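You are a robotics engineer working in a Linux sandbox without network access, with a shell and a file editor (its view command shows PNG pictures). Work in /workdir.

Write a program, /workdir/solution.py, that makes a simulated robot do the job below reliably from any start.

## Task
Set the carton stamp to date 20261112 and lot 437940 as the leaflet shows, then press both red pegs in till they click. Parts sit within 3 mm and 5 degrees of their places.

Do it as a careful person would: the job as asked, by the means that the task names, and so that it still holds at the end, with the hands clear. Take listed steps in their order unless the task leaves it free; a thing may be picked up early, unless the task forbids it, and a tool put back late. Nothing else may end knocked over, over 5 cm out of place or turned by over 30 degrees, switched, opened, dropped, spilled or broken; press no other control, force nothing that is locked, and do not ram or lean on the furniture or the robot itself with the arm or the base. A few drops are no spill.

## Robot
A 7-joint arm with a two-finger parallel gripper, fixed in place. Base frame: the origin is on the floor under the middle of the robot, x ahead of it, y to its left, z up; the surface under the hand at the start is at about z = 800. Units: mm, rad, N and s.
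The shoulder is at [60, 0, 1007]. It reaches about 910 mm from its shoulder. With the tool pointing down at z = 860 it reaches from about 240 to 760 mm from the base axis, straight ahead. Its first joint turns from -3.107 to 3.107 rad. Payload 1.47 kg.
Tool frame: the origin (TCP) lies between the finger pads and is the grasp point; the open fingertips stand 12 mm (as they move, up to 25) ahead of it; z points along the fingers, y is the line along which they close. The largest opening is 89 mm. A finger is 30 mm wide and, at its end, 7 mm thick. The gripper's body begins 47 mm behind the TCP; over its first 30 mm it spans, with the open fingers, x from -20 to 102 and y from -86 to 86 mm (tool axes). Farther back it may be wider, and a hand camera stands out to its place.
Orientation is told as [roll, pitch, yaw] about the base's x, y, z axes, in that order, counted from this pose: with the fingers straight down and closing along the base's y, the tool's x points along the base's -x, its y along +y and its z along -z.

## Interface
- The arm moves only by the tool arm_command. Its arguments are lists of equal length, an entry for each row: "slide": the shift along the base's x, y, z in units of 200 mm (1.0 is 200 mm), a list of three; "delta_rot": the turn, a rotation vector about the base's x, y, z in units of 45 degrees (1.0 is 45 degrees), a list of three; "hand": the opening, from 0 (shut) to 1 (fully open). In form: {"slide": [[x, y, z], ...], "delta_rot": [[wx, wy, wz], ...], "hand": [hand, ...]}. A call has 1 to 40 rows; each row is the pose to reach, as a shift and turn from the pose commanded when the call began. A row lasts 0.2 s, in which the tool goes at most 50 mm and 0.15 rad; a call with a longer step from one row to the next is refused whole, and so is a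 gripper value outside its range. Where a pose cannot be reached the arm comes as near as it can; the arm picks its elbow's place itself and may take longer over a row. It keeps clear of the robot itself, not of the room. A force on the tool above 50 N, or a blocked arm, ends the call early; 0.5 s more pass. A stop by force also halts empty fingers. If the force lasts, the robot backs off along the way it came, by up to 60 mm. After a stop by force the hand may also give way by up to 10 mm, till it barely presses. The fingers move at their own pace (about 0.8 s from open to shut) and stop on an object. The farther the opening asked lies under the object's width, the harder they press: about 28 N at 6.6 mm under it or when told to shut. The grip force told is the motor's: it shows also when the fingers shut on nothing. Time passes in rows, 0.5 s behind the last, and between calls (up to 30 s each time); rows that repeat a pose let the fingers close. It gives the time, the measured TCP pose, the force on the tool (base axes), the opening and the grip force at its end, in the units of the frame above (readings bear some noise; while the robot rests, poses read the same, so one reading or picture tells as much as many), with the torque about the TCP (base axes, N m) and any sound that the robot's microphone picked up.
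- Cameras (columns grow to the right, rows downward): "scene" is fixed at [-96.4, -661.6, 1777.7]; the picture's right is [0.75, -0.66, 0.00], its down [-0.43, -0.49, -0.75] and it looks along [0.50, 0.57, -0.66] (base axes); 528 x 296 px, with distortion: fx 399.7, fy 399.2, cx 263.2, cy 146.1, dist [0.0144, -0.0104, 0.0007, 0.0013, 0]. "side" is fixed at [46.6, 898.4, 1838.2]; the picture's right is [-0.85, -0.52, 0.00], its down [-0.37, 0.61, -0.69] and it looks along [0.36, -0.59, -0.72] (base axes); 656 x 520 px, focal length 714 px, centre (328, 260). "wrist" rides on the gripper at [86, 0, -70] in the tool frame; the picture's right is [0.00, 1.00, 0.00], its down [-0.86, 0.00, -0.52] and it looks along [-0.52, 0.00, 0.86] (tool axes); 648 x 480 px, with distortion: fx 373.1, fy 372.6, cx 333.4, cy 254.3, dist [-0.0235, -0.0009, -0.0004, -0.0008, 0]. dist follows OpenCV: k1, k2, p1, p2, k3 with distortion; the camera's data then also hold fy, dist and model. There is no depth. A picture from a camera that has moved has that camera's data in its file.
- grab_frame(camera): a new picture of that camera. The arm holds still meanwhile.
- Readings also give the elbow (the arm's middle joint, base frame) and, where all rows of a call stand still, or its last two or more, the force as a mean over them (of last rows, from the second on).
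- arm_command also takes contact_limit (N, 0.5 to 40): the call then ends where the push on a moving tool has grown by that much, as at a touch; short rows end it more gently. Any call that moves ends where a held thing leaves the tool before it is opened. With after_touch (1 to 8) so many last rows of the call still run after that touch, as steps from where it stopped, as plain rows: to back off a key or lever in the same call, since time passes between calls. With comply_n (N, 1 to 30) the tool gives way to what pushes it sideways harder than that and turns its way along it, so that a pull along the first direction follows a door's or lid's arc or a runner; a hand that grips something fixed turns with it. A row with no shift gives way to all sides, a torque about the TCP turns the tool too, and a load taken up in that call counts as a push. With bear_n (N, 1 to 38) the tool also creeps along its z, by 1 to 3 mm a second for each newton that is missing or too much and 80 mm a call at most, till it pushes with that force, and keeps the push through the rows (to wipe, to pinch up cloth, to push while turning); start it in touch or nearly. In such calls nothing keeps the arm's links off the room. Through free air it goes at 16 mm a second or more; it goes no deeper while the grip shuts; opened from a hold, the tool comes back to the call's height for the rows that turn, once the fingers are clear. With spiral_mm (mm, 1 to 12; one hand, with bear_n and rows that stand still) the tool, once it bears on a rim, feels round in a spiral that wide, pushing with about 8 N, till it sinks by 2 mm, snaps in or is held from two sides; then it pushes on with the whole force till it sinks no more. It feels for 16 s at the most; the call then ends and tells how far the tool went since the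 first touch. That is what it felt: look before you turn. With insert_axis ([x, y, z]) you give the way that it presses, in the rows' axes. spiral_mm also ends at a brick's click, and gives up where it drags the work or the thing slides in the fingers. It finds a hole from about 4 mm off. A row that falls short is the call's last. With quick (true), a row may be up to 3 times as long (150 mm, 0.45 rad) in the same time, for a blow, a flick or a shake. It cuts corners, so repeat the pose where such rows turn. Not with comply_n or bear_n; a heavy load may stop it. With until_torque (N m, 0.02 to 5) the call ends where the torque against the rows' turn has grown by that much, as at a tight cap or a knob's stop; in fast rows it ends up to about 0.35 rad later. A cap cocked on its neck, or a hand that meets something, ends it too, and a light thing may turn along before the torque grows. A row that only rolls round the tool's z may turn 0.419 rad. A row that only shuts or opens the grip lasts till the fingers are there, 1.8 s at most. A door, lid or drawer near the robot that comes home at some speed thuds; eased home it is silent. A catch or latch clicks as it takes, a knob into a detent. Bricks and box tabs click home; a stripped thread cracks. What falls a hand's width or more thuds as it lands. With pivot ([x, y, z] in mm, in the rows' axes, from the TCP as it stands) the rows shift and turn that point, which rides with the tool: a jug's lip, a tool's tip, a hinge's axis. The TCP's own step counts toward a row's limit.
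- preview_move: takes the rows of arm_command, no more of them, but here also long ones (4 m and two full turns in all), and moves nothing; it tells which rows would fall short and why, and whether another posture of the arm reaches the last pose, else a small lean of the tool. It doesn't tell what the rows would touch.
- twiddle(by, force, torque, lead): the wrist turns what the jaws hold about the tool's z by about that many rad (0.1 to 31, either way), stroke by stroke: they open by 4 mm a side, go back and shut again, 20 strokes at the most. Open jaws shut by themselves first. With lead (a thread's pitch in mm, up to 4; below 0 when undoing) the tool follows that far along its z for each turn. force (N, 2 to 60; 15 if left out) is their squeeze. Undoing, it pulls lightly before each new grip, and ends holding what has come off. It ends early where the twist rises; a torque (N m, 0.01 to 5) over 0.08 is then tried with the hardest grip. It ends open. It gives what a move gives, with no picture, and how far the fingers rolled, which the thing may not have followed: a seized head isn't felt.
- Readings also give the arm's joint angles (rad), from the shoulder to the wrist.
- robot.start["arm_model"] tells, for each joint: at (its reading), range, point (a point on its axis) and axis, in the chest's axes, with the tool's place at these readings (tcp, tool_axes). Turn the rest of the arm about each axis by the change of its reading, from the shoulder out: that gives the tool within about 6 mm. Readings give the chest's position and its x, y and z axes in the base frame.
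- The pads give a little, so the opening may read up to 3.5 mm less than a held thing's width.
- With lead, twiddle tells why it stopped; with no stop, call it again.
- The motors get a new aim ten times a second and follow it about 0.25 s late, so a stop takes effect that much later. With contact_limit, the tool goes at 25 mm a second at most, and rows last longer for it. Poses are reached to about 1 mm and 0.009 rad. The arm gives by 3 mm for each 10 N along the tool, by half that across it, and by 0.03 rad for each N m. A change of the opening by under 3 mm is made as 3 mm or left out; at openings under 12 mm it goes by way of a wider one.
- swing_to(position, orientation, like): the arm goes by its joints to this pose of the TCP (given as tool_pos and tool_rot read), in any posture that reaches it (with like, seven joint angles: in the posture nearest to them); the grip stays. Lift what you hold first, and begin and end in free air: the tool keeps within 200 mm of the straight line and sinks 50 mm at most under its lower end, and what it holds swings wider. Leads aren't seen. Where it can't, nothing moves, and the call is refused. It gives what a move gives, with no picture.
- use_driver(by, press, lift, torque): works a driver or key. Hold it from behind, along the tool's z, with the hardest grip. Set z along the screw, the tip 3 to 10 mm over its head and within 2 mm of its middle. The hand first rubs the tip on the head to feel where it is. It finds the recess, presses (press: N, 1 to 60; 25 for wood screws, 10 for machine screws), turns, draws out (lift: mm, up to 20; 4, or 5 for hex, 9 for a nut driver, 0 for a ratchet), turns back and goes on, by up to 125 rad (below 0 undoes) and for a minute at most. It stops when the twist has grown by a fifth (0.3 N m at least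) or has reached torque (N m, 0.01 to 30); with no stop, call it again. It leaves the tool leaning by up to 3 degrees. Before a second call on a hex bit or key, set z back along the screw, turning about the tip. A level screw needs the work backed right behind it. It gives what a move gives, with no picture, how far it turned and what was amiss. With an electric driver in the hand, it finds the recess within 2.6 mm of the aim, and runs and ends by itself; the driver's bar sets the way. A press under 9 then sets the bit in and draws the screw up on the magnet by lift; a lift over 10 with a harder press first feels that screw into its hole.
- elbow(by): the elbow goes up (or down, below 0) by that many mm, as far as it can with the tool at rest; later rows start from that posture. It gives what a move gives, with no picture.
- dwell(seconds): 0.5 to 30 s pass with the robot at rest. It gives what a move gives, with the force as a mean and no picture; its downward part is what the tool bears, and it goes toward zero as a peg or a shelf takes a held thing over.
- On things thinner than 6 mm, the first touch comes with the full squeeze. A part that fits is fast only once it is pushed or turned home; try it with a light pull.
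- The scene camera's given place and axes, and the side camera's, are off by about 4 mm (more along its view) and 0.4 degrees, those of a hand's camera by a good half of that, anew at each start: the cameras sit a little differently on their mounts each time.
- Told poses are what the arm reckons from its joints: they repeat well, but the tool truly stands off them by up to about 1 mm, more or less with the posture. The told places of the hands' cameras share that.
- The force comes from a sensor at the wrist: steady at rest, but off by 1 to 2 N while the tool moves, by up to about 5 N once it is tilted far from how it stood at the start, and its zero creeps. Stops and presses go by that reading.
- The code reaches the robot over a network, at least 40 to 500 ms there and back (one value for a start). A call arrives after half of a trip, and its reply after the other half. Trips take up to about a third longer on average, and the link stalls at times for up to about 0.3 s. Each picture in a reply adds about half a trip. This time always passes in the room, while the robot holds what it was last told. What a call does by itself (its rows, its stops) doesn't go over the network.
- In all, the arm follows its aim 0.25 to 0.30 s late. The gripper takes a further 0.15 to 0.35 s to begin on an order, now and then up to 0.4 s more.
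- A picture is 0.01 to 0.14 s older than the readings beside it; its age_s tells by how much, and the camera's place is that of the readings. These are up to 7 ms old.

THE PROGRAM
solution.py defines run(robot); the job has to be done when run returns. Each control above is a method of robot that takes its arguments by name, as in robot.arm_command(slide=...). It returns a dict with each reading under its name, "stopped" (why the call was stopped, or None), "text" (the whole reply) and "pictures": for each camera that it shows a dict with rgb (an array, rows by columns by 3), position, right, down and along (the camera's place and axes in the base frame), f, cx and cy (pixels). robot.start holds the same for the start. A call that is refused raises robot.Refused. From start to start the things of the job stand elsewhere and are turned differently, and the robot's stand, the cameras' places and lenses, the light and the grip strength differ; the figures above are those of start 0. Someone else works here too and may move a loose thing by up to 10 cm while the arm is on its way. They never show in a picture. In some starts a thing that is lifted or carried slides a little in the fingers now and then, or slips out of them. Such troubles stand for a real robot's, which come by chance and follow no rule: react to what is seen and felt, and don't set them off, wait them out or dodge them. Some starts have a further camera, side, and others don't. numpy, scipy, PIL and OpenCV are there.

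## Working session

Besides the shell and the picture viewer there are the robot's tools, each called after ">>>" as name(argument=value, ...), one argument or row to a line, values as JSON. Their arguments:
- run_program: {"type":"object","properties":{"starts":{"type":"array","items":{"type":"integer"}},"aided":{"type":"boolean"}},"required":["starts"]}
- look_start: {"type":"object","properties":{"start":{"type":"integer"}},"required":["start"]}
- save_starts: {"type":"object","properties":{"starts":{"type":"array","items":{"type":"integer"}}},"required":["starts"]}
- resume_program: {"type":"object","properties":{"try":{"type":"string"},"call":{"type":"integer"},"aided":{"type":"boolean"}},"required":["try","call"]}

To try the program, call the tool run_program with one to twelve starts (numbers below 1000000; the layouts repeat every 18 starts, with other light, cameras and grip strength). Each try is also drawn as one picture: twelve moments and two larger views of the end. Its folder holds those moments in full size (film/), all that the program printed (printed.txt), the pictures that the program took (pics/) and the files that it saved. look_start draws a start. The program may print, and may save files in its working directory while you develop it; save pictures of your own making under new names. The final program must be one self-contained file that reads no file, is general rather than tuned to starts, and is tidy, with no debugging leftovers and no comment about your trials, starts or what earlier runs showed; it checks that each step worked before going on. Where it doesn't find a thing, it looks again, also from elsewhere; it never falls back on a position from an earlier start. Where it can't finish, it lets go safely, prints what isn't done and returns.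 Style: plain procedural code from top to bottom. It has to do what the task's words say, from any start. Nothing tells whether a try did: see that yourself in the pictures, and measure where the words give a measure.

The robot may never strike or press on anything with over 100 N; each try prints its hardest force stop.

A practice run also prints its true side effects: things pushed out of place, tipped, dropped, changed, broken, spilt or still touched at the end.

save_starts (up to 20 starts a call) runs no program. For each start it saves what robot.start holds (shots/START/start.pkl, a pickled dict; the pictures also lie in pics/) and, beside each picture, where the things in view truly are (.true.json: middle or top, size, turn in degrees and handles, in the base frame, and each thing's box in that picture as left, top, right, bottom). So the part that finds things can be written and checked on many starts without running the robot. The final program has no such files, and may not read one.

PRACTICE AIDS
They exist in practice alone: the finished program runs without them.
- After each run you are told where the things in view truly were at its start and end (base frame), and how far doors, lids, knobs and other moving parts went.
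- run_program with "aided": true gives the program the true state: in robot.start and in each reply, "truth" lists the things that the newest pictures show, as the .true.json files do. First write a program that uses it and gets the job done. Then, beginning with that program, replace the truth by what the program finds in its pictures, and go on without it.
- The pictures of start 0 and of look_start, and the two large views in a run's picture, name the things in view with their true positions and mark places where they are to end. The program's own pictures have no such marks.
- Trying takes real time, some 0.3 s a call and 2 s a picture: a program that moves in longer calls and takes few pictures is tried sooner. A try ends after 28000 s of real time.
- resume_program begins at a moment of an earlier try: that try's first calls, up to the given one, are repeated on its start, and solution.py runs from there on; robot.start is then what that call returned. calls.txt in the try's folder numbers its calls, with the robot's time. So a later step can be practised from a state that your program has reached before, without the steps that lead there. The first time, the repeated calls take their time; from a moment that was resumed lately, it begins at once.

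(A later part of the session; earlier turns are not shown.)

```bash
cd /workdir && cat src/p3.py; cat src/dbg.py; cat build.py
```

```text
# ---------------------------------------------------------------- looking round

def views_of(target, distance, count):
    return [look() for tool in viewpoints(target, distance, count) if travel(tool)]


def overview(bearing, offset):
    """Pictures of a sector of the table, taken from high up along a near and a far arc."""
    spin = np.pi / 2 * np.sign(world.reply['joint angles'][6] or 1)
    near = [(420 + offset, 0.12, turn) for turn in (-0.66, -0.22, 0.22, 0.66)]
    far = [(600 + offset, 0.3, turn) for turn in (0.76, 0.38, 0, -0.38, -0.76)]
    views = []
    for reach, tilt, turn in near + far:
        eye = (pose(world.shoulder * (1, 1, 0), (0, 0, bearing + turn)) @ pose((reach, 0, TABLE + 370), (0, -tilt, 0))
               @ pose(turn=(0, 0, spin - np.pi / 2)) @ pose(turn=(np.pi, 0, 0)))
        tool = eye @ np.linalg.inv(world.mount)
        if inverse(tool)[1][0] and travel(tool):
            views.append(look())
    return views


def bearing_of(where):
    return np.arctan2(where[1, 3] - world.shoulder[1], where[0, 3] - world.shoulder[0])


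def survey():
    """Finds the frame, the furniture and the parts, and learns how the wrist camera sits."""
    fixed = [make_view(picture) for name, picture in world.robot.start['pictures'].items() if name != 'wrist']
    guess = find_frame(fixed)
    set_opening(14)
    for bearing in ([bearing_of(guess)] if guess is not None else []) + [0.2, 1.2, -0.8]:
        views = overview(bearing, 0)
        found = find_frame(views)
        if found is not None:
            break
    else:
        raise Stuck('the stamp frame was not found')
    if abs(bearing_of(found) - bearing) > 0.25:
        views = overview(bearing_of(found), 0)
    world.frame = new_thing('frame', found)
    balance_colours(views)
    refine(world.frame, views, (5, 5, 0, 0, 0, 0.03), (9, 7, 5, 4, 3, 2), calibrate=True)
    find_furniture(views)
    close = views_of(middle(world.frame), 235, 4)
    share = refine(world.frame, views + close, (3, 3, 0, 0, 0, 0.02), (7, 5, 4, 3, 2, 1.5), calibrate=True)
    log('frame', world.frame.pose[:2, 3].round(1), round(share, 2), world.camera_error[:3, 3].round(1), world.cream.round(2))  #D
    notice(views + close)
    feet = [middle(part) for part in world.parts if part.known] + list(place(world.frame.pose, corners(SHAPES['frame'][0])))
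    world.worktop = cv2.convexHull(np.float32(feet)[:, :2].copy())
    log('parts', ' '.join(f"{p.digit or p.kind}{'' if p.sure else '?'}" for p in world.parts))  #D


def move_seated_parts():
    for part in world.parts:
        if part.pocket:
            part.pose = world.frame.pose @ part.seat


def track_frame(view, spread=(2, 2, 0, 0, 0, 0.02)):
    """Follows the frame in a view; False if it isn't where it was, True also if little of it shows."""
    before = world.frame.pose
    if len(find_edges(view, world.frame, 2)[0]) < 110:
        return True
    share = refine(world.frame, [view], spread, (8, 5, 3, 2, 1.5))
    world.frame_share = share  #D
    if share < 0.42:
        log('frame lost', round(share, 2))  #D
        world.frame.pose = before
        return False
    move_seated_parts()
    return True


def find_frame_again():
    for attempt in range(3):
        views = overview(bearing_of(world.frame.pose), 0) if attempt else views_of(middle(world.frame), 330, 3)
        found = find_frame(views)
        if found is not None:
            world.frame.pose = found
            move_seated_parts()
            if refine(world.frame, views, (5, 5, 0, 0, 0, 0.03), (9, 7, 5, 4, 3, 2, 1.5)) > 0.42:
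                move_seated_parts()
                notice(views)
                return
    raise Stuck('the stamp frame was not found again')


def observe(views):
    """Takes in new views; False if the frame had to be looked for, which moves the arm."""
    if all([track_frame(view) for view in views]):
        notice(views)
        return True
    find_frame_again()
    return False


def examine(part):
    """Looks at a part from several sides to learn how it lies; drops it from the list if it is none."""
    point = middle(part)
    views = views_of(point, 200, 4)
    if not identify(part, views):
        log('not identified', part.kind, point.round())  #D
        forget(part)
    world.parts = [other for other in world.parts
                   if other is part or other.known or length(middle(other) - middle(part)) > 24]
    observe(views)


def find_part(kind, digit):
    """A loose part that is, or may turn out to be, the one wanted; looks for it where none is known."""
    def distance(part):
        return length(middle(part) - middle(world.frame))

    searches = [(0, 0), (0.2, -40), (-0.2, 30), (1.0, 0), (-1.0, 0)]
    for _ in range(40):
        loose = sorted([part for part in loose_parts() if part.kind == kind],
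                       key=lambda part: (part.failures, not part.sure, lean(part.pose) > 0.5, distance(part)))
        wanted = [part for part in loose if part.known and part.digit == digit]
        unread = [part for part in loose if part.known and part.digit is None]
        vague = [part for part in loose if not part.known]
        nearby = [part for part in vague if distance(part) < 330]
        part = (wanted or nearby or unread or vague or [None])[0]
        if part and part.sure:
            return part
        if part:
            examine(part)
        elif searches:
            log('SEARCH', kind, digit)  #D
            turn, offset = searches.pop(0)
            set_opening(14)
            observe(overview(bearing_of(world.frame.pose) + turn, offset))
        else:
            break
    raise Stuck(f'no {kind} {digit or ""} was found')


# ---------------------------------------------------------------- handling parts

def still_holding():
    """Whether the part is in the fingers; if it has fallen, looks where it went."""
    if world.reply['grip_width'] > 14:
        return True
    log('LOST', world.held.digit, world.tool[:3, 3].round(), world.reply['stopped'])  #D
    point = middle(world.held) * (1, 1, 0) + (0, 0, TABLE + 15)
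    forget(world.held)
    world.held = None
    world.opening = 14
    follow([withdrawn(world.tool, max(world.tool[2, 3] + 20, TABLE + 120))])
    observe(views_of(point, 290, 3))
    return False


def take(thing, grasp):
    """Checks a thing from above, goes down round it and grips it; False if that didn't work."""
    if not travel(raised(thing.pose @ grasp.pose, HOVER)):
        return False
    view = look()
    if not observe([view]) or all(thing is not other for other in things()) or not thing.sure:
        log('changed')  #D
        return False
    if thing is not world.frame:
        before = thing.pose  #D
        share = refine(thing, [view], (2, 2, 0, 0, 0, 0.08), (6, 4, 3, 2, 1.5))
        log('take', thing.digit or thing.kind, round(share, 2), (thing.pose[:3, 3] - before[:3, 3]).round(1), 'z', thing.pose[2, 3].round(1), 'lean', round(np.degrees(lean(thing.pose @ grasp.pose @ DOWN))), 'open', round(grasp.opening))  #D
        if share < 0.4:
            doubt(thing, middle(thing))
            return False
    tool = thing.pose @ grasp.pose
    if clearance(tool, hand_points(grasp.opening), height_map(thing)) < -0.7:
        log('no room')  #D
        return False
    world.opening = grasp.opening
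    above = raised(tool, 30)
    follow([raised(tool, world.tool[2, 3] - tool[2, 3]), above], 20)
    settle(above)
    if follow([tool], 5, contact_limit=7):
        set_opening(0)
        if abs(world.reply['grip_width'] - grasp.width + 0.7) < 2.2:
            return True
        log('bad width', world.reply['grip_width'])  #D
        set_opening(grasp.opening)
    follow([raised(world.tool, HOVER)], 15)
    if thing is not world.frame:
        doubt(thing, middle(thing))
    return False


def pick_up(part, grasp):
    if not take(part, grasp):
        return False
    world.held, world.grip, part.sightings = part, np.linalg.inv(grasp.pose), []
    follow([raised(world.tool, 12), raised(world.tool, HOVER)], 15)
    return still_holding()


def measure_grip(view):
    """Fits how the part sits in the fingers, also if it has slid or turned; False if no fit is good."""
    part, fits = world.held, []
    pivot = pose(middle(part)) @ pose(-world.tool[:3, 3]) @ world.tool
    relative = np.linalg.inv(pivot) @ part.pose
    guesses = [(0, 0, 0)] + list(product((0, -4, 4), (0, 4, -4), (0, -0.2, 0.2, -0.45, 0.45)))[1:]
    for across, along, angle in guesses:
        part.pose = pivot @ pose((across, 0, along), (0, angle, 0)) @ relative
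        fits.append((refine(part, [view], (1.5, 0.7, 1, 0.015, 0.06, 0.015), (8, 5, 3, 2, 1.5), world.tool), part.pose))
        if fits[0][0] > 0.6:
            break
    share, part.pose = max(fits, key=lambda fit: fit[0])
    change = np.linalg.inv(pivot) @ part.pose @ np.linalg.inv(relative)  #D
    log('grip', round(share, 2), len(fits), change[:3, 3].round(1), np.degrees(turn_between(np.eye(4), change)).round(1))  #D
    if share > 0.4:
        world.grip = np.linalg.inv(world.tool) @ part.pose
    part.pose = world.tool @ world.grip
    return share > 0.4


def let_go():
    world.held = None
    set_opening(world.reply['grip_width'] + RELEASE)
    follow([raised(world.tool, 15), withdrawn(world.tool, world.tool[2, 3] + HOVER)], 15)


def present_grasp():
    return [Record(pose=np.linalg.inv(world.grip), width=world.reply['grip_width'], cost=0)]


def set_down(part, target=None):
    """Puts the held part on the bare table, upright if it can."""
    for attempt in range(4):
        if target is None:
            plan = choose(part, present_grasp(), *resting_places(part))
            if not plan:
                break
            target = plan.target
        arrived = travel(raised(target @ np.linalg.inv(world.grip), HOVER))
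        if not still_holding():
            return
        view = look()
        measured = measure_grip(view)
        notice([view])
        tool = target @ np.linalg.inv(world.grip)
        heights = height_map(part)
        free = clearance(target, surface_points(part.boxes[1], 5), heights) > -4
        if arrived and free and clearance(tool, hand_points(world.reply['grip_width'] + RELEASE), heights) > -1.5:
            follow([raised(tool, HOVER - 5), raised(tool, 8 if measured else 20)], 15)
            follow([raised(tool, -2 if measured else -12)], 2, contact_limit=3)
            log('down', (world.tool[:3, 3] - tool[:3, 3]).round(1), world.reply['force'], 'lean', round(np.degrees(lean(tool @ DOWN))), round(np.degrees(lean(target))))  #D
            if not still_holding():
                return
            let_go()
            part.pose = raised(part.pose, target[2, 3] - part.pose[2, 3])
            if not measured or part.kind == 'block' and not part.digit:
                doubt(part, middle(part))
            return
        target = None
    raise Stuck('no free place was found to put a part down')


def sits_in(part, pocket, views, proud=0.0):
    """Whether the views show the part in its pocket, square and no higher than it may stand."""
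    expected = part.pose
    share = refine(part, views, (1, 1, 1.5, 0.03, 0.03, 0.05), (6, 4, 3, 2, 1.5))
    offset = place(np.linalg.inv(pocket_pose(pocket)), [middle(part)])[0] - (0, 0, 15)
    turned = length(turn_between(expected, part.pose))
    log('sits', round(share, 2), offset.round(1), round(np.degrees(turned), 1))  #D
    return share > 0.4 and length(offset[:2]) < 2.2 and -2.5 < offset[2] < 2.5 + proud and turned < 0.08


def insert(part, pocket):
    """Sets the held part into its pocket; where that fails, it is put on the table."""
    proud = PEG_TRAVEL * (part.kind == 'peg')
    for attempt in range(5):
        targets = pocket_targets(part, pocket)
        plan = choose(part, present_grasp(), raised(targets, 3), [0] * len(targets))
        if not plan:
            log('no insertion')  #D
            break
        seat = np.linalg.inv(world.frame.pose) @ raised(plan.target, -3)
        arrived = travel(raised(world.frame.pose @ seat @ np.linalg.inv(world.grip), HOVER - SEAT))
        if not still_holding():
            return False
        view = look()
        if not measure_grip(view):
            break
        before = world.frame.pose
        if not track_frame(view, (2, 2, 1, 0.003, 0.003, 0.02)):
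            find_frame_again()
            if not world.held or not still_holding():
                return False
            continue
        log('frame', round(world.frame_share, 2), (world.frame.pose[:3, 3] - before[:3, 3]).round(1))  #D
        tool = world.frame.pose @ seat @ np.linalg.inv(world.grip)
        world.frame.pose = levelled(world.frame.pose)
        if not arrived or clearance(raised(tool, proud / 2), hand_points(28 + RELEASE), height_map(part)) < -2.5:
            log('no room in')  #D
            continue
        above = raised(tool, RIM - SEAT + 4)
        follow([raised(tool, world.tool[2, 3] - tool[2, 3]), above], 15)
        settle(above)
        follow([raised(tool, -1.5)], 2.5, contact_limit=10 + 4 * attempt)
        gap = world.tool[2, 3] - tool[2, 3]
        log('in', pocket, (world.tool[:3, 3] - tool[:3, 3]).round(1), world.reply['force'], world.reply['stopped'], 'lean', round(np.degrees(lean(tool @ DOWN))), extra_text())  #D
        if not still_holding():
            return False
        if gap < 3 + proud:
            let_go()
            part.pocket, part.seat = pocket, raised(seat, max(0, gap) * (proud > 0))
            view = look()
            found = observe([view])
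            move_seated_parts()
            if not found or sits_in(part, pocket, [view], proud) or check_again(part, pocket, proud):
                move_seated_parts()
                return True
            doubt(part, middle(part))
            return False
        follow([raised(world.tool, 15), raised(tool, HOVER - SEAT)], 10)
    if still_holding():
        set_down(part)
    return False


def check_again(part, pocket, proud):
    views = views_of(middle(part), 210, 3)
    observe(views)
    move_seated_parts()
    return sits_in(part, pocket, views, proud)


def levelled(where):
    return pose(where[:3, 3] * (1, 1, 0) + (0, 0, TABLE), (0, 0, np.arctan2(where[1, 0], where[0, 0])))


def pockets_in_reach(shift, pockets):
    grasps = pose((0, 0, 22), [(0, angle, 0) for angle in np.radians(np.arange(-30, 31, 10))]) @ DOWN @ pose((0, 0, -25))
    grasps = np.vstack([grasps, pose(turn=(0, 0, np.pi)) @ grasps])
    tools = pose(shift) @ np.array([pocket_pose(pocket) for pocket in pockets])[:, None] @ grasps
    return within_reach(tools, HOVER)[1].reshape(len(pockets), -1).any(1).all()


def draw_frame_near(pockets):
    """Where some pockets are out of reach, slides the frame closer by its LOT block, as little as will do."""
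    for attempt in range(4):
        if pockets_in_reach((0, 0, 0), pockets):
            return
        inward = pose(turn=(0, 0, bearing_of(world.frame.pose)))
        shifts = [(inward @ pose(turn=(0, 0, angle)))[:3, 0] * -far for far in range(10, 130, 5) for angle in (0, 0.5, -0.5)]
        shifts = [shift * (1 + 8 / length(shift)) for shift in shifts if pockets_in_reach(shift, pockets)][:9]
        rim = np.array(along_rectangle(-126, 126, -63, 63, 3, 4))[:, :3]
        heights = height_map(world.frame)
        heights[heights == heights[tuple(to_cells(middle(world.frame))[::-1])]] = TABLE
        free = [shift for shift in shifts if clearance(pose(shift) @ world.frame.pose, rim, heights) > 0]
        grasps = usable_grasps(world.frame)
        if not shifts or not grasps:
            break
        shift = (free or shifts)[0]
        log('DRAG', shift.round(), len(free))  #D
        if take(world.frame, min(grasps, key=lambda grasp: grasp.cost)):
            start = world.tool
            follow([pose(shift) @ start], 3, contact_limit=30)
            log('dragged', (world.tool[:3, 3] - start[:3, 3]).round(1), world.reply['force'])  #D
            world.frame.pose = levelled(pose(world.tool[:3, 3] - start[:3, 3]) @ world.frame.pose)
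            move_seated_parts()
            let_go()
            observe(views_of(middle(world.frame), 260, 2))
    raise Stuck('the frame is out of reach')


def over_frame(part):
    return (abs(place(np.linalg.inv(world.frame.pose), [middle(part)])[0, :2]) < (122, 59)).all()


def clear_away(part):
    """Moves a part to a free place and rights it as far as one grasp can; False if it can't be taken."""
    plan = choose(part, usable_grasps(part), *resting_places(part))
    if plan and pick_up(part, plan.grasp):
        set_down(part, plan.target)
    return bool(plan)


def fill(pocket, kind, digit, open_pockets):
    """Gets the right part into one pocket, by way of the table where it lies badly."""
    for attempt in range(14):
        draw_frame_near(open_pockets)
        fallen = [part for part in loose_parts() if over_frame(part)]
        if fallen and not fallen[0].sure:
            examine(fallen[0])
            continue
        part = fallen[0] if fallen else find_part(kind, digit)
        part.failures += 0.1
        plan = None
        if (part.kind, part.digit) == (kind, digit) and lean(part.pose) < 0.7:
            targets = pocket_targets(part, pocket)
            grasps = [grasp for grasp in usable_grasps(part) if grasp.lengthwise]
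            plan = choose(part, grasps, targets, [0] * len(targets), 0.15)
        if plan:
            if pick_up(part, plan.grasp) and insert(part, pocket):
                return part
        elif not clear_away(part):
            log('BLOCKED', part.digit, middle(part).round())  #D
            part.failures += 1
            near = sorted([other for other in loose_parts() if other is not part and (other.digit or '?') not in SPARES
                           and length(middle(other) - middle(part)) < 120],
                          key=lambda other: length(middle(other) - middle(part)))
            if not near or not near[0].sure:
                examine((near or [part])[0])
            elif not any(clear_away(other) for other in near if other.sure):
                examine(part)
    raise Stuck(f'the {kind} {digit or ""} could not be set in')


def press_home(peg):
    """Pushes on the peg's knob with the shut fingers till it clicks."""
    leans = np.radians([0, -10, 10, -20, 20, -30, 30])
    pushes = [Record(pose=pose((0, 0, 40 + 6 * abs(np.sin(angle))), (0, 0, yaw)) @ pose(turn=(0, angle, 0)) @ DOWN
                     @ pose((0, 0, -fingertip(0))), width=-RELEASE, cost=0) for yaw in np.arange(0, 6.2, np.pi / 2)
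              for angle in leans]
    for attempt in range(3):
        for push in pushes:
            push.cost = 0.1 * length(turn_between(world.tool, peg.pose @ push.pose))
        plan = choose(peg, pushes, peg.pose[None], [0])
        if not plan:
            break
        set_opening(0)
        if not travel(raised(plan.target @ plan.grasp.pose, 30)):
            continue
        if not observe([look()]):
            continue
        tool = peg.pose @ plan.grasp.pose
        follow([raised(tool, 30), raised(tool, 6)], 12)
        rest = world.reply['force'][2]
        clicked = False
        for _ in range(22):
            note(world.robot.arm_command(slide=[[0, 0, -0.75 / 200], [0, 0, -1.5 / 200]], delta_rot=[[0, 0, 0]] * 2, hand=[0, 0]))
            clicked = 'click' in world.reply['text'].lower()
            log('press', (world.tool[:3, 3] - tool[:3, 3]).round(1), world.reply['force'], extra_text())  #D
            if clicked or world.reply['stopped'] or abs(world.reply['force'][2] - rest) > 42:
                break
        follow([raised(world.tool, 15), withdrawn(world.tool, world.tool[2, 3] + HOVER)], 15)
        if clicked:
            peg.seat = pose((peg.seat[0, 3], peg.seat[1, 3], SEAT)) @ pose(-peg.seat[:3, 3]) @ peg.seat
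            move_seated_parts()
            return
    raise Stuck('a peg did not click')


def unseated(parts):
    """Those of the parts that fresh pictures of the frame don't show in their pockets."""
    views = views_of(middle(world.frame), 250, 3)
    if not observe(views):
        views = views_of(middle(world.frame), 250, 3)
    wrong = []
    for part in parts:
        digit, turned, _ = face_reading(part, views) if part.digit else (None, False, 0)
        if turned or digit not in (None, part.digit) or not sits_in(part, part.pocket, views):
            wrong.append(part)
        move_seated_parts()
    return wrong


def retire():
    """Leaves nothing in the fingers and takes the hand up and away from the work."""
    if world.held:
        part = world.held
        try:
            set_down(part)
        except Stuck:
            follow([raised(world.tool, TABLE - middle(part)[2])], 3, contact_limit=4)
            let_go()
    follow([withdrawn(world.tool, TABLE + 200)])


def begin(robot):
    vars(world).update(robot=robot, frame=None, leaflet=None, furniture=[], parts=[], held=None, opening=89,
                       edges={}, hands={}, grasps={}, camera_error=np.eye(4), cream=np.array([0, 0.07]),
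                       templates=digit_templates(), random=np.random.default_rng(0))
    world.looks = 0  #D
    note(robot.start)
    read_arm_model(robot.start)
    world.mount = np.linalg.inv(world.tool) @ make_view(robot.start['pictures']['wrist']).pose


def run(robot):
    begin(robot)
    digits = {(DATE_ROW, index): digit for index, digit in enumerate(DATE)}
    digits.update({(LOT_ROW, index + 2): digit for index, digit in enumerate(LOT)})
    locks = [(DATE_ROW, 8), (LOT_ROW, 8)]
    done = {}
    try:
        survey()
        for check in range(3):
            for pocket, digit in digits.items():
                if pocket not in done:
                    done[pocket] = fill(pocket, 'block', digit, [key for key in [*digits, *locks] if key not in done])
            wrong = unseated(list(done.values()))
            if not wrong:
                break
            for part in wrong:
                log('UNSEATED', part.pocket)  #D
                del done[part.pocket]
                doubt(part, middle(part))
        else:
            raise Stuck('some blocks do not stay in their pockets')
        for pocket in locks:
            peg = fill(pocket, 'peg', None, [key for key in locks if key not in done])
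            press_home(peg)
            done[pocket] = peg
        for part in unseated(list(done.values())):
            del done[part.pocket]
    except (Stuck, robot.Refused) as problem:
        print('Stopped:', problem)
    retire()
    for row, index in [key for key in [*digits, *locks] if key not in done]:
        what = f'block {digits[row, index]}' if index < 8 else 'red peg'
        print(f"Not done: {what} in pocket {index + 1} of the {'date' if row == DATE_ROW else 'lot'} row.")
    if len(done) == len(digits) + len(locks):
        print(f'The stamp is set to date {DATE} and lot {LOT}, and both pegs have clicked.')


import builtins, time
_lines = []
def log(*a):
    line = f"{world.reply['clock']:.0f}s L{getattr(world, 'looks', 0)} " + ' '.join(str(x) for x in a)
    _lines.append(line)
    with open('trace.txt', 'a') as f: f.write(line + '\n')
def print(*a):
    if a[0] in ('find_frame', 'leaflet', 'carton', 'board', 'gone', 'identify'): log(*a)
    else: builtins.print(*a)
def extra_text():
    keys = ('clock', 'tool_', 'force', 'torque', 'grip_', 'grasp_', 'joint', 'elbow', 'chest')
    return [l for l in world.reply['text'].split('\n') if not l.startswith(keys)]
import sys,re
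s=''.join(open(f'/workdir/src/{f}.py').read() for f in ('p1','p2','p3'))
if 'final' in sys.argv: s=''.join(l for l in s.splitlines(True) if not l.rstrip().endswith('#D'))
else: s+=open('/workdir/src/dbg.py').read()
open('/workdir/solution.py','w').write(s); compile(s,'s','exec'); print(len(s.splitlines()),'lines')
```

```bash
cd /workdir && sed -n 335,402p src/p1.py
```

```text
    best = np.argsort(-scores)
    return poses[best], scores[best]


def find_edges(view, thing, reach):
    """For each visible edge point: its normal in the picture, the edge found along it, its strength."""
    edges = model_edges(thing.kind, thing.digit)
    points = place(thing.pose, edges[:, :3])
    pixels = project(view, points)
    along = project(view, place(thing.pose, edges[:, :3] + edges[:, 3:])) - pixels
    visible = in_picture(view, pixels, 3 + reach) & (length(along) > 0.2) & ~hidden(view, points)
    if not visible.any():
        return np.zeros((0, 3)), np.zeros((0, 2)), np.zeros(0), np.zeros(0)
    pixels, along = pixels[visible], along[visible] / length(along[visible])[:, None]
    normal = along[:, ::-1] * (-1, 1)
    offsets = np.arange(-reach - 1, reach + 1.01, 0.5)
    profile = 0.0
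    for side in (-1.2, 0, 1.2):
        grid = pixels[:, None] + offsets[:, None] * normal[:, None] + side * along[:, None]
        profile = profile + cv2.remap(view.rgb, grid.astype(np.float32), None, cv2.INTER_LINEAR) / 3
    slope = length(profile[:, 2:] - profile[:, :-2])
    offsets = offsets[2:-2]
    peaks = (slope[:, 1:-1] >= slope[:, 2:]) & (slope[:, 1:-1] > slope[:, :-2])
    best = (peaks * np.sqrt(slope[:, 1:-1]) * np.exp(-(offsets / reach) ** 2)).argmax(1)
    rows = np.arange(len(best))
    before, at, after = slope[rows, best], slope[rows, best + 1], slope[rows, best + 2]
    found = offsets[best] + 0.25 * np.clip((before - after) / (before - 2 * at + after - 1e-6), -1, 1)
    strength = peaks[rows, best] * np.clip((at - 3) / 10, 0, 1)
    return edges[visible, :3], normal, (normal * pixels).sum(1) + found, strength


def refine(thing, views, spread, reaches, axes=np.eye(4), calibrate=False):
    """Fits a thing's edges to the views and returns the share of them that is found there.

    spread tells how far the pose may be off along and about the given axes. With
    calibrate, the wrist camera's seat on its mount is fitted too.
    """
    pivot = pose(middle(thing)) @ pose(-axes[:3, 3]) @ axes
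    relative = np.linalg.inv(pivot) @ thing.pose
    error = world.camera_error
    spread = np.r_[spread, np.array([3, 3, 3, 0.01, 0.01, 0.01]) * calibrate]
    free = np.diag(spread)[spread > 0]
    state = np.zeros(len(free))

    def misses(state):
        change = state @ free
        thing.pose = pivot @ pose(change[:3], change[3:6]) @ relative
        world.camera_error = error @ pose(change[6:9], change[9:])
        return np.concatenate([(project(view, place(thing.pose, points)) * normal).sum(1) - target
                               for view, (points, normal, target, _) in zip(views, found)])

    for reach in reaches:
        found = [find_edges(view, thing, reach) for view in views]
        strength = np.concatenate([edges[3] for edges in found])
        now = misses(state)
        slopes = np.stack([(misses(state + 0.01 * step) - now) / 0.01 for step in np.eye(len(state))], 1)
        change = np.zeros(len(state))
        for _ in range(5):
            weight = 0.5 * strength / (1 + ((now + slopes @ change) / (0.2 + reach / 4)) ** 2)
            change = -np.linalg.solve(slopes.T * weight @ slopes + np.eye(len(state)), slopes.T * weight @ now + state)
        state = state + change
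        now = misses(state)
    return (strength * (abs(now) < 0.9)).sum() / max(len(now), 20)


# ---------------------------------------------------------------- reading digits

def digit_templates():
```

```bash
cd /workdir && cat runs/009_start0/trace.txt | cut -c1-220; ls runs/009_start0 runs/009_start0/pics | head -150 | tr '\n' ' '; cat src/off.py
```

```text
0s L0 find_frame [627.  43.] 3.05 2
28s L9 find_frame [628.  37.] 7.46 9
28s L9 leaflet [821. 140.] 3.64
28s L9 carton [651. 557.] 1.71
28s L9 board [632. 290.] 4.58
28s L9 board [ 631. -211.] 3.53
47s L13 frame [627.4  40. ] 0.74 [0.9 2.2 2.9] [0.07 0.15]
47s L13 parts 6 4 3 0 0 2 1 1 2 5 9 7 4 5 1 8 2 8 peg? peg? block? block? block? block? block? block? block?
54s L14 take 2 0.72 [-0.5  0.2  0. ] z 799.4 lean 1 open 41
67s L15 grip 0.61 45 [-1.5 -0.3  3.4] [ 0.  -0.6 -0.1]
67s L15 frame 0.64 [ 0.2 -0.3 -0.3]
72s L15 SHORT stopped in row 7: the force on the tool changed by as much as was asked; the commanded pose now lies on the row's line, as far along as the tool got [ 0.3 -1.5 10.5] [-1.0, -0.8, 0.2] [0.145, 0.593, 0.094, 
72s L15 in (30.5, 0) [ 0.3 -1.5  9. ] [-1.0, -0.8, 0.2] stopped in row 7: the force on the tool changed by as much as was asked; the commanded pose now lies on the row's line, as far along as the tool got lean 1 ["stoppe
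75s L16 grip 0.62 45 [-0.4 -0.   0.3] [0.  3.6 0.1]
75s L16 frame 0.63 [-0.1 -0.1 -0.1]
81s L16 SHORT stopped in row 8: the force on the tool changed by as much as was asked; the commanded pose now lies on the row's line, as far along as the tool got [ 0.2 -1.2 10.2] [-0.3, -1.2, 0.3] [0.18, 0.6, 0.08, 1.52
81s L16 in (30.5, 0) [ 0.2 -1.2  8.7] [-0.3, -1.2, 0.3] stopped in row 8: the force on the tool changed by as much as was asked; the commanded pose now lies on the row's line, as far along as the tool got lean 3 ["stoppe
84s L17 grip 0.58 45 [ 0.  0. -0.] [-0.  -0.1  0.1]
84s L17 frame 0.66 [ 0.  -0.1 -0.3]
90s L17 SHORT stopped in row 8: the force on the tool changed by as much as was asked; the commanded pose now lies on the row's line, as far along as the tool got [ 0.9 -1.4 10.5] [-0.7, -0.4, 0.0] [0.169, 0.606, 0.089, 
90s L17 in (30.5, 0) [ 0.9 -1.4  9. ] [-0.7, -0.4, 0.0] stopped in row 8: the force on the tool changed by as much as was asked; the commanded pose now lies on the row's line, as far along as the tool got lean 3 ["stoppe
93s L18 grip 0.61 1 [-0.  0. -0.] [-0.  -0.1  0. ]
93s L18 frame 0.71 [ 0.2  0.2 -0.1]
100s L18 SHORT None [ 0.8 -1.2 10.7] [-6.0, -3.5, 14.4] [0.164, 0.602, 0.096, 1.527, -0.113, 1.025, -1.272]
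100s L18 in (30.5, 0) [ 0.8 -1.2  9.2] [-6.0, -3.5, 14.4] None lean 3 []
102s L18 SHORT None [ -1.2   1.  -10.7] [-0.2, 0.2, -0.4] [0.169, 0.579, 0.099, 1.477, -0.11, 1.115, -1.265]
103s L19 grip 0.61 1 [0. 0. 0.] [-0.  0.  0.]
103s L19 frame 0.69 [ 0.1 -0.1 -0.2]
108s L19 SHORT None [ 0.4 -1.2 10.3] [-10.2, -3.8, 17.2] [0.161, 0.602, 0.101, 1.527, -0.119, 1.025, -1.269]
108s L19 in (30.5, 0) [ 0.4 -1.2  8.8] [-10.2, -3.8, 17.2] None lean 3 []
110s L19 SHORT None [ -0.1   1.6 -10.1] [-0.3, 0.1, -0.8] [0.168, 0.579, 0.106, 1.477, -0.119, 1.108, -1.265]
114s L20 grip 0.54 45 [-0.4  0.   2.9] [-0.   0.5  0. ]
119s L20 down [-0.   0.2 -1.5] [-0.1, 0.1, -0.5] lean 3 0
126s L21 take 2 0.93 [ 0.2 -0.   0. ] z 799.9 lean 22 open 41
145s L22 grip 0.56 45 [-1.6  0.3  0.9] [ 0.2  1.7 -0.1]
145s L22 frame 0.69 [-0.6 -0.3  0.6]
152s L22 SHORT stopped in row 8: the force on the tool changed by as much as was asked; the commanded pose now lies on the row's line, as far along as the tool got [-0.1  2.  11.4] [-0.6, 1.0, 0.5] [0.426, 0.607, -0.417,
152s L22 in (30.5, 0) [-0.1  2.   9.9] [-0.6, 1.0, 0.5] stopped in row 8: the force on the tool changed by as much as was asked; the commanded pose now lies on the row's line, as far along as the tool got lean 22 ["stopp
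156s L23 grip 0.56 45 [ 0.2  0.  -0. ] [ 0.1  0.8 -0.1]
156s L23 frame 0.65 [ 0.1 -0.   0.9]
164s L23 SHORT stopped in row 8: the force on the tool changed by as much as was asked; the commanded pose now lies on the row's line, as far along as the tool got [ 0.6  1.7 10.9] [-0.6, 1.6, 0.8] [0.401, 0.613, -0.398,
164s L23 in (30.5, 0) [0.6 1.7 9.4] [-0.6, 1.6, 0.8] stopped in row 8: the force on the tool changed by as much as was asked; the commanded pose now lies on the row's line, as far along as the tool got lean 23 ["stopped 
167s L24 grip 0.57 45 [ 0.1 -0.  -0.1] [0.1 0.1 0. ]
167s L24 frame 0.69 [-0.3  0.1  0.7]
172s L24 in (30.5, 0) [0.  1.9 0.3] [1.5, 3.3, 1.2] None lean 23 []
176s L25 sits 0.71 [-0.5  0.7 -0.2] 0.9
179s L26 take 0 0.72 [-0.  0.  0.] z 799.9 lean 11 open 41
194s L27 grip 0.57 45 [-1.1 -0.2  0.7] [-0.2  0.5 -0.1]
194s L27 frame 0.74 [ 0.9  0.  -0.5]
200s L27 SHORT stopped in row 8: the force on the tool changed by as much as was asked; the commanded pose now lies on the row's line, as far along as the tool got [ 0.  -0.2  8.8] [-0.3, -0.1, 0.5] [-0.201, 0.599, 0.41,
200s L27 in (30.5, 1) [ 0.  -0.2  7.3] [-0.3, -0.1, 0.5] stopped in row 8: the force on the tool changed by as much as was asked; the commanded pose now lies on the row's line, as far along as the tool got lean 10 ["stop
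203s L28 grip 0.62 1 [-0.2 -0.1  0.6] [-0.   1.4 -0.1]
203s L28 frame 0.72 [-0.1 -0.  -0.2]
210s L28 SHORT None [ 0.  -0.3  8. ] [-4.3, -2.0, 10.7] [-0.188, 0.599, 0.401, 1.607, -0.094, 0.955, -1.365]
210s L28 in (30.5, 1) [ 0.  -0.3  6.5] [-4.3, -2.0, 10.7] None lean 8 []
212s L28 SHORT None [-0.6 -0.  -7.3] [0.3, 0.0, -0.5] [-0.187, 0.559, 0.408, 1.566, -0.087, 1.042, -1.356]
213s L29 grip 0.62 1 [-0.3  0.   0.1] [-0.1 -0.5 -0. ]
213s L29 frame 0.7 [-0.   0.1 -0.4]
218s L29 SHORT None [ 0.1 -0.8  7.8] [-4.5, -2.3, 10.7] [-0.195, 0.597, 0.405, 1.613, -0.084, 0.948, -1.377]
218s L29 in (30.5, 1) [ 0.1 -0.8  6.3] [-4.5, -2.3, 10.7] None lean 9 []
220s L29 SHORT None [-0.   0.7 -7.7] [-0.5, 0.4, -0.5] [-0.19, 0.562, 0.412, 1.564, -0.079, 1.04, -1.37]
221s L30 grip 0.71 45 [-2.9  0.1 -0.1] [ -0.2 -11.8   0.2]
221s L30 frame 0.78 [ 0.2 -0.2 -0.3]
228s L30 SHORT stopped in row 8: the force on the tool changed by as much as was asked; the commanded pose now lies on the row's line, as far along as the tool got [ 0.  -0.9 13.8] [-0.1, 0.1, 0.3] [-0.335, 0.613, 0.49, 
228s L30 in (30.5, 1) [ 0.  -0.9 12.3] [-0.1, 0.1, 0.3] stopped in row 8: the force on the tool changed by as much as was asked; the commanded pose now lies on the row's line, as far along as the tool got lean 20 ["stopp
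231s L31 grip 0.62 1 [-0.   0.  -0.4] [-0.  -0.8  0. ]
231s L31 frame 0.8 [-0.3  0.1 -0.4]
236s L31 SHORT None [ 0.9 -3.5 10.8] [-8.6, -4.9, 15.9] [-0.335, 0.618, 0.485, 1.63, 0.115, 0.932, -1.566]
236s L31 in (30.5, 1) [ 0.9 -3.5  9.3] [-8.6, -4.9, 15.9] None lean 21 []
238s L31 SHORT None [ -1.2   3.7 -10. ] [-0.1, -0.1, -0.5] [-0.335, 0.583, 0.499, 1.6, 0.126, 1.002, -1.552]
242s L32 grip 0.66 1 [-0.1  0.1 -0.1] [-0.2 -0.5  0. ]
247s L33 grip 0.71 1 [ 0.  0. -0.] [-0.2 -0.   0. ]
250s L34 grip 0.71 1 [-0.  0. -0.] [-0.2 -0.  -0. ]
250s L34 gone block None [556. -55. 814.] [0.]
250s L34 gone block None [ 438. -133.  814.] [0.]
255s L35 grip 0.68 1 [0. 0. 0.] [-0.1  0.1 -0.1]
255s L35 gone block None [549.  82. 814.] [0.]
258s L36 grip 0.68 1 [ 0.  0. -0.] [-0.1 -0.  -0.1]
262s L37 grip 0.66 1 [-0.1  0.   0. ] [-0.1 -0.  -0.1]
262s L37 gone block None [469. 255. 814.] [0.]
264s L38 grip 0.67 1 [0. 0. 0.] [-0.1  0.  -0.1]
268s L39 grip 0.65 1 [ 0.2  0.  -0.2] [ 0.   0.1 -0.1]
274s L39 SHORT stopped in row 21: the force on the tool changed by as much as was asked; the commanded pose now lies on the row's line, as far along as the tool got [ 0.8 -0.  13.9] [-0.3, 0.1, 0.4] [0.14, 0.677, 0.555, 
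runs/009_start0: calls.txt film film.png pics printed.txt solution.py trace.txt  runs/009_start0/pics: 000_scene.json 000_scene.png 000_side.json 000_side.png 000_wrist.json 000_wrist.png 004_wrist.json 004_wrist.png 006_wrist.json 006_wrist.png 008_wrist.json 008_wrist.png 011_wrist.json 011_wrist.png 014_wrist.json 014_wrist.png 016_wrist.json 016_wrist.png 018_wrist.json 018_wrist.png 021_wrist.json 021_wrist.png 023_wrist.json 023_wrist.png 027_wrist.json 027_wrist.png 029_wrist.json 029_wrist.png 032_wrist.json 032_wrist.png 034_wrist.json 034_wrist.png 037_wrist.json 037_wrist.png 045_wrist.json 045_wrist.png 051_wrist.json 051_wrist.png 058_wrist.json 058_wrist.png 064_wrist.json 064_wrist.png 073_wrist.json 073_wrist.png 079_wrist.json 079_wrist.png 087_wrist.json 087_wrist.png 098_wrist.json 098_wrist.png 106_wrist.json 106_wrist.png 114_wrist.json 114_wrist.png 120_wrist.json 120_wrist.png 123_wrist.json 123_wrist.png 132_wrist.json 132_wrist.png 138_wrist.json 138_wrist.png 146_wrist.json 146_wrist.png 151_wrist.json 151_wrist.png 158_wrist.json 158_wrist.png 164_wrist.json 164_wrist.png 166_wrist.json 166_wrist.png 168_wrist.json 168_wrist.png 171_wrist.json 171_wrist.png 173_wrist.json 173_wrist.png 175_wrist.json 175_wrist.png 177_wrist.json 177_wrist.png 180_wrist.json 180_wrist.png import sys,os; sys.path.insert(0,'/workdir')
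os.environ['OMP_NUM_THREADS']='1'; os.environ['OPENBLAS_NUM_THREADS']='1'
import glob,pickle,json,time
from dv import load,save
for f in ('p1','p2','p3'):
    if os.path.exists(f'/workdir/src/{f}.py'): exec(compile(open(f'/workdir/src/{f}.py').read(),f,'exec'))
def reset():
    world.__dict__.update(frame=None,leaflet=None,parts=[],held=None,edges={},camera_error=np.eye(4),cream=np.array([0,0.07]),random=np.random.default_rng(0),shoulder=np.array([60,0,1007.]))
    world.templates=digit_templates()
def load007(r):
    d=f'runs/007_start{r}'; L=pickle.load(open(d+'/log.pkl','rb')); fs=sorted(glob.glob(d+'/pics/*wrist.png'))[1:]
    V=[]
    for l,f in zip(L['log'],fs):
        v=make_view(load(f),finger_shape(l['tool'],l['w'])); v.tag=l['tag']; v.f=f; V.append(v)
    return V,L['truth']
def yawof(T): return np.degrees(np.arctan2(T[1,0],T[0,0]))
def tiltof(T): return np.degrees(np.arccos(np.clip(T[2,2],-1,1)))
def overlay(v,ths,s=1,crop=None,half=60):
    im=cv2.resize(v.rgb,None,fx=s,fy=s,interpolation=cv2.INTER_CUBIC)
    for t in ths:
        if t.known:
            P=place(t.pose,model_edges(t.kind,t.digit)[:,:3]); uv=project(v,P[~hidden(v,P)])
            for u in uv: cv2.circle(im,tuple(np.round((u+.5)*s-.5).astype(int).tolist()),1 if s>2 else 0,(0,255,0),-1)
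        else:
            u=project(v,middle(t)); cv2.circle(im,tuple(np.round(u*s).astype(int).tolist()),20*s,(255,0,255),1)
    if crop is not None:
        h=half*s; c=(project(v,np.array(crop,float))*s).astype(int).clip(h,np.array(im.shape[1::-1])-h); im=im[c[1]-h:c[1]+h,c[0]-h:c[0]+h]
    return np.ascontiguousarray(im[:,:,::-1])
```

```bash
cd /workdir && cat dv.py tools_mont.py; sed -n 30,62p runs/009_start0/calls.txt | cut -c1-200; sed -n 80,200p runs/009_start0/trace.txt | cut -c1-200; cat runs/009_start0/pics/045_wrist.json
```

```text
import json,cv2,numpy as np,glob,pickle
from scipy.spatial.transform import Rotation as Rot
def load(f):
    c=json.load(open(f[:-4]+'.json')); c={k:(np.array(v,float) if isinstance(v,list) else v) for k,v in c.items()}
    c['rgb']=cv2.imread(f)[:,:,::-1].copy(); return c
def proj(c,P):
    P=np.asarray(P,float); d=P-c['position']; z=d@c['along']; x=d@c['right']/z; y=d@c['down']/z
    k=c.get('dist',np.zeros(5)); r=x*x+y*y; s=1+k[0]*r+k[1]*r*r+k[4]*r**3
    u=x*s+2*k[2]*x*y+k[3]*(r+2*x*x); v=y*s+k[2]*(r+2*y*y)+2*k[3]*x*y
    return np.stack([u*c['f']+c['cx'],v*c.get('fy',c['f'])+c['cy']],-1)
def rect(c,o,ex,ey,w,h,s):
    a,b=np.meshgrid((np.arange(int(w*s))+.5)/s-w/2,(np.arange(int(h*s))+.5)/s-h/2)
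    uv=proj(c,np.array(o)+a[...,None]*np.array(ex)+b[...,None]*np.array(ey)).astype(np.float32)
    return cv2.remap(c['rgb'],uv[...,0],uv[...,1],cv2.INTER_CUBIC)
def grid(im,w,h,s,st=10):
    im=im.copy()
    for x in range(-int(w/2//st)*st,int(w/2)+1,st):
        X=int((x+w/2)*s); cv2.line(im,(X,0),(X,8),(0,255,0),1); cv2.putText(im,str(x),(X-8,20),0,0.35,(0,255,0),1)
    for y in range(-int(h/2//st)*st,int(h/2)+1,st):
        Y=int((y+h/2)*s); cv2.line(im,(0,Y),(8,Y),(0,255,0),1); cv2.putText(im,str(y),(10,Y+4),0,0.35,(0,255,0),1)
    return im
def save(f,im): cv2.imwrite(f,np.ascontiguousarray(im[:,:,::-1]))
import sys,cv2,numpy as np
def mont(files,out,cols=3,scale=1.0,labels=None):
    ims=[]
    for i,f in enumerate(files):
        im=cv2.imread(f) if isinstance(f,str) else f
        if im is None: continue
        im=cv2.resize(im,None,fx=scale,fy=scale,interpolation=cv2.INTER_AREA if scale<1 else cv2.INTER_CUBIC)
        cv2.putText(im,str(labels[i]) if labels else (f if isinstance(f,str) else ''),(4,14),0,0.45,(0,255,255),1)
        ims.append(im)
    h=max(i.shape[0] for i in ims); w=max(i.shape[1] for i in ims)
    rows=(len(ims)+cols-1)//cols
    M=np.zeros((rows*h,cols*w,3),np.uint8)
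    for k,i in enumerate(ims):
        M[k//cols*h:k//cols*h+i.shape[0],k%cols*w:k%cols*w+i.shape[1]]=i
    cv2.imwrite(out,M)
if __name__=='__main__':
    mont(sys.argv[4:],sys.argv[1],int(sys.argv[2]),float(sys.argv[3]))
30 56.3 s arm_command
31 58.6 s arm_command
32 60.3 s arm_command
33 62.0 s arm_command
34 66.8 s arm_command
35 67.2 s grab_frame
36 69.6 s arm_command
37 71.9 s arm_command
38 73.8 s arm_command
39 75.2 s arm_command
40 75.6 s grab_frame
41 77.9 s arm_command
42 80.6 s arm_command
43 82.5 s arm_command
44 83.9 s arm_command
45 84.3 s grab_frame
46 86.6 s arm_command
47 89.5 s arm_command
48 91.4 s arm_command
49 92.8 s arm_command
50 93.2 s grab_frame
51 95.2 s arm_command
52 96.5 s arm_command
53 97.6 s arm_command
54 100.1 s arm_command
55 102.0 s arm_command
56 103.4 s arm_command
57 103.8 s grab_frame
58 105.8 s arm_command
59 108.3 s arm_command
60 110.2 s arm_command
61 113.8 s arm_command
62 114.2 s grab_frame
262s L37 gone block None [469. 255. 814.] [0.]
264s L38 grip 0.67 1 [0. 0. 0.] [-0.1  0.  -0.1]
268s L39 grip 0.65 1 [ 0.2  0.  -0.2] [ 0.   0.1 -0.1]
274s L39 SHORT stopped in row 21: the force on the tool changed by as much as was asked; the commanded pose now lies on the row's line, as far along as the tool got [ 0.8 -0.  13.9] [-0.3, 0.1, 0.4] [
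{"position": [659.2, 221.0, 962.5], "right": [1.0, 0.0025, -0.0021], "down": [0.0033, -0.8562, 0.5166], "along": [-0.0005, -0.5166, -0.8563], "f": 373.1, "cx": 333.4, "cy": 254.3, "fy": 372.6, "dist": [-0.0235, -0.0009, -0.0004, -0.0008, 0], "model": "radial", "age_s": 0.041}
```

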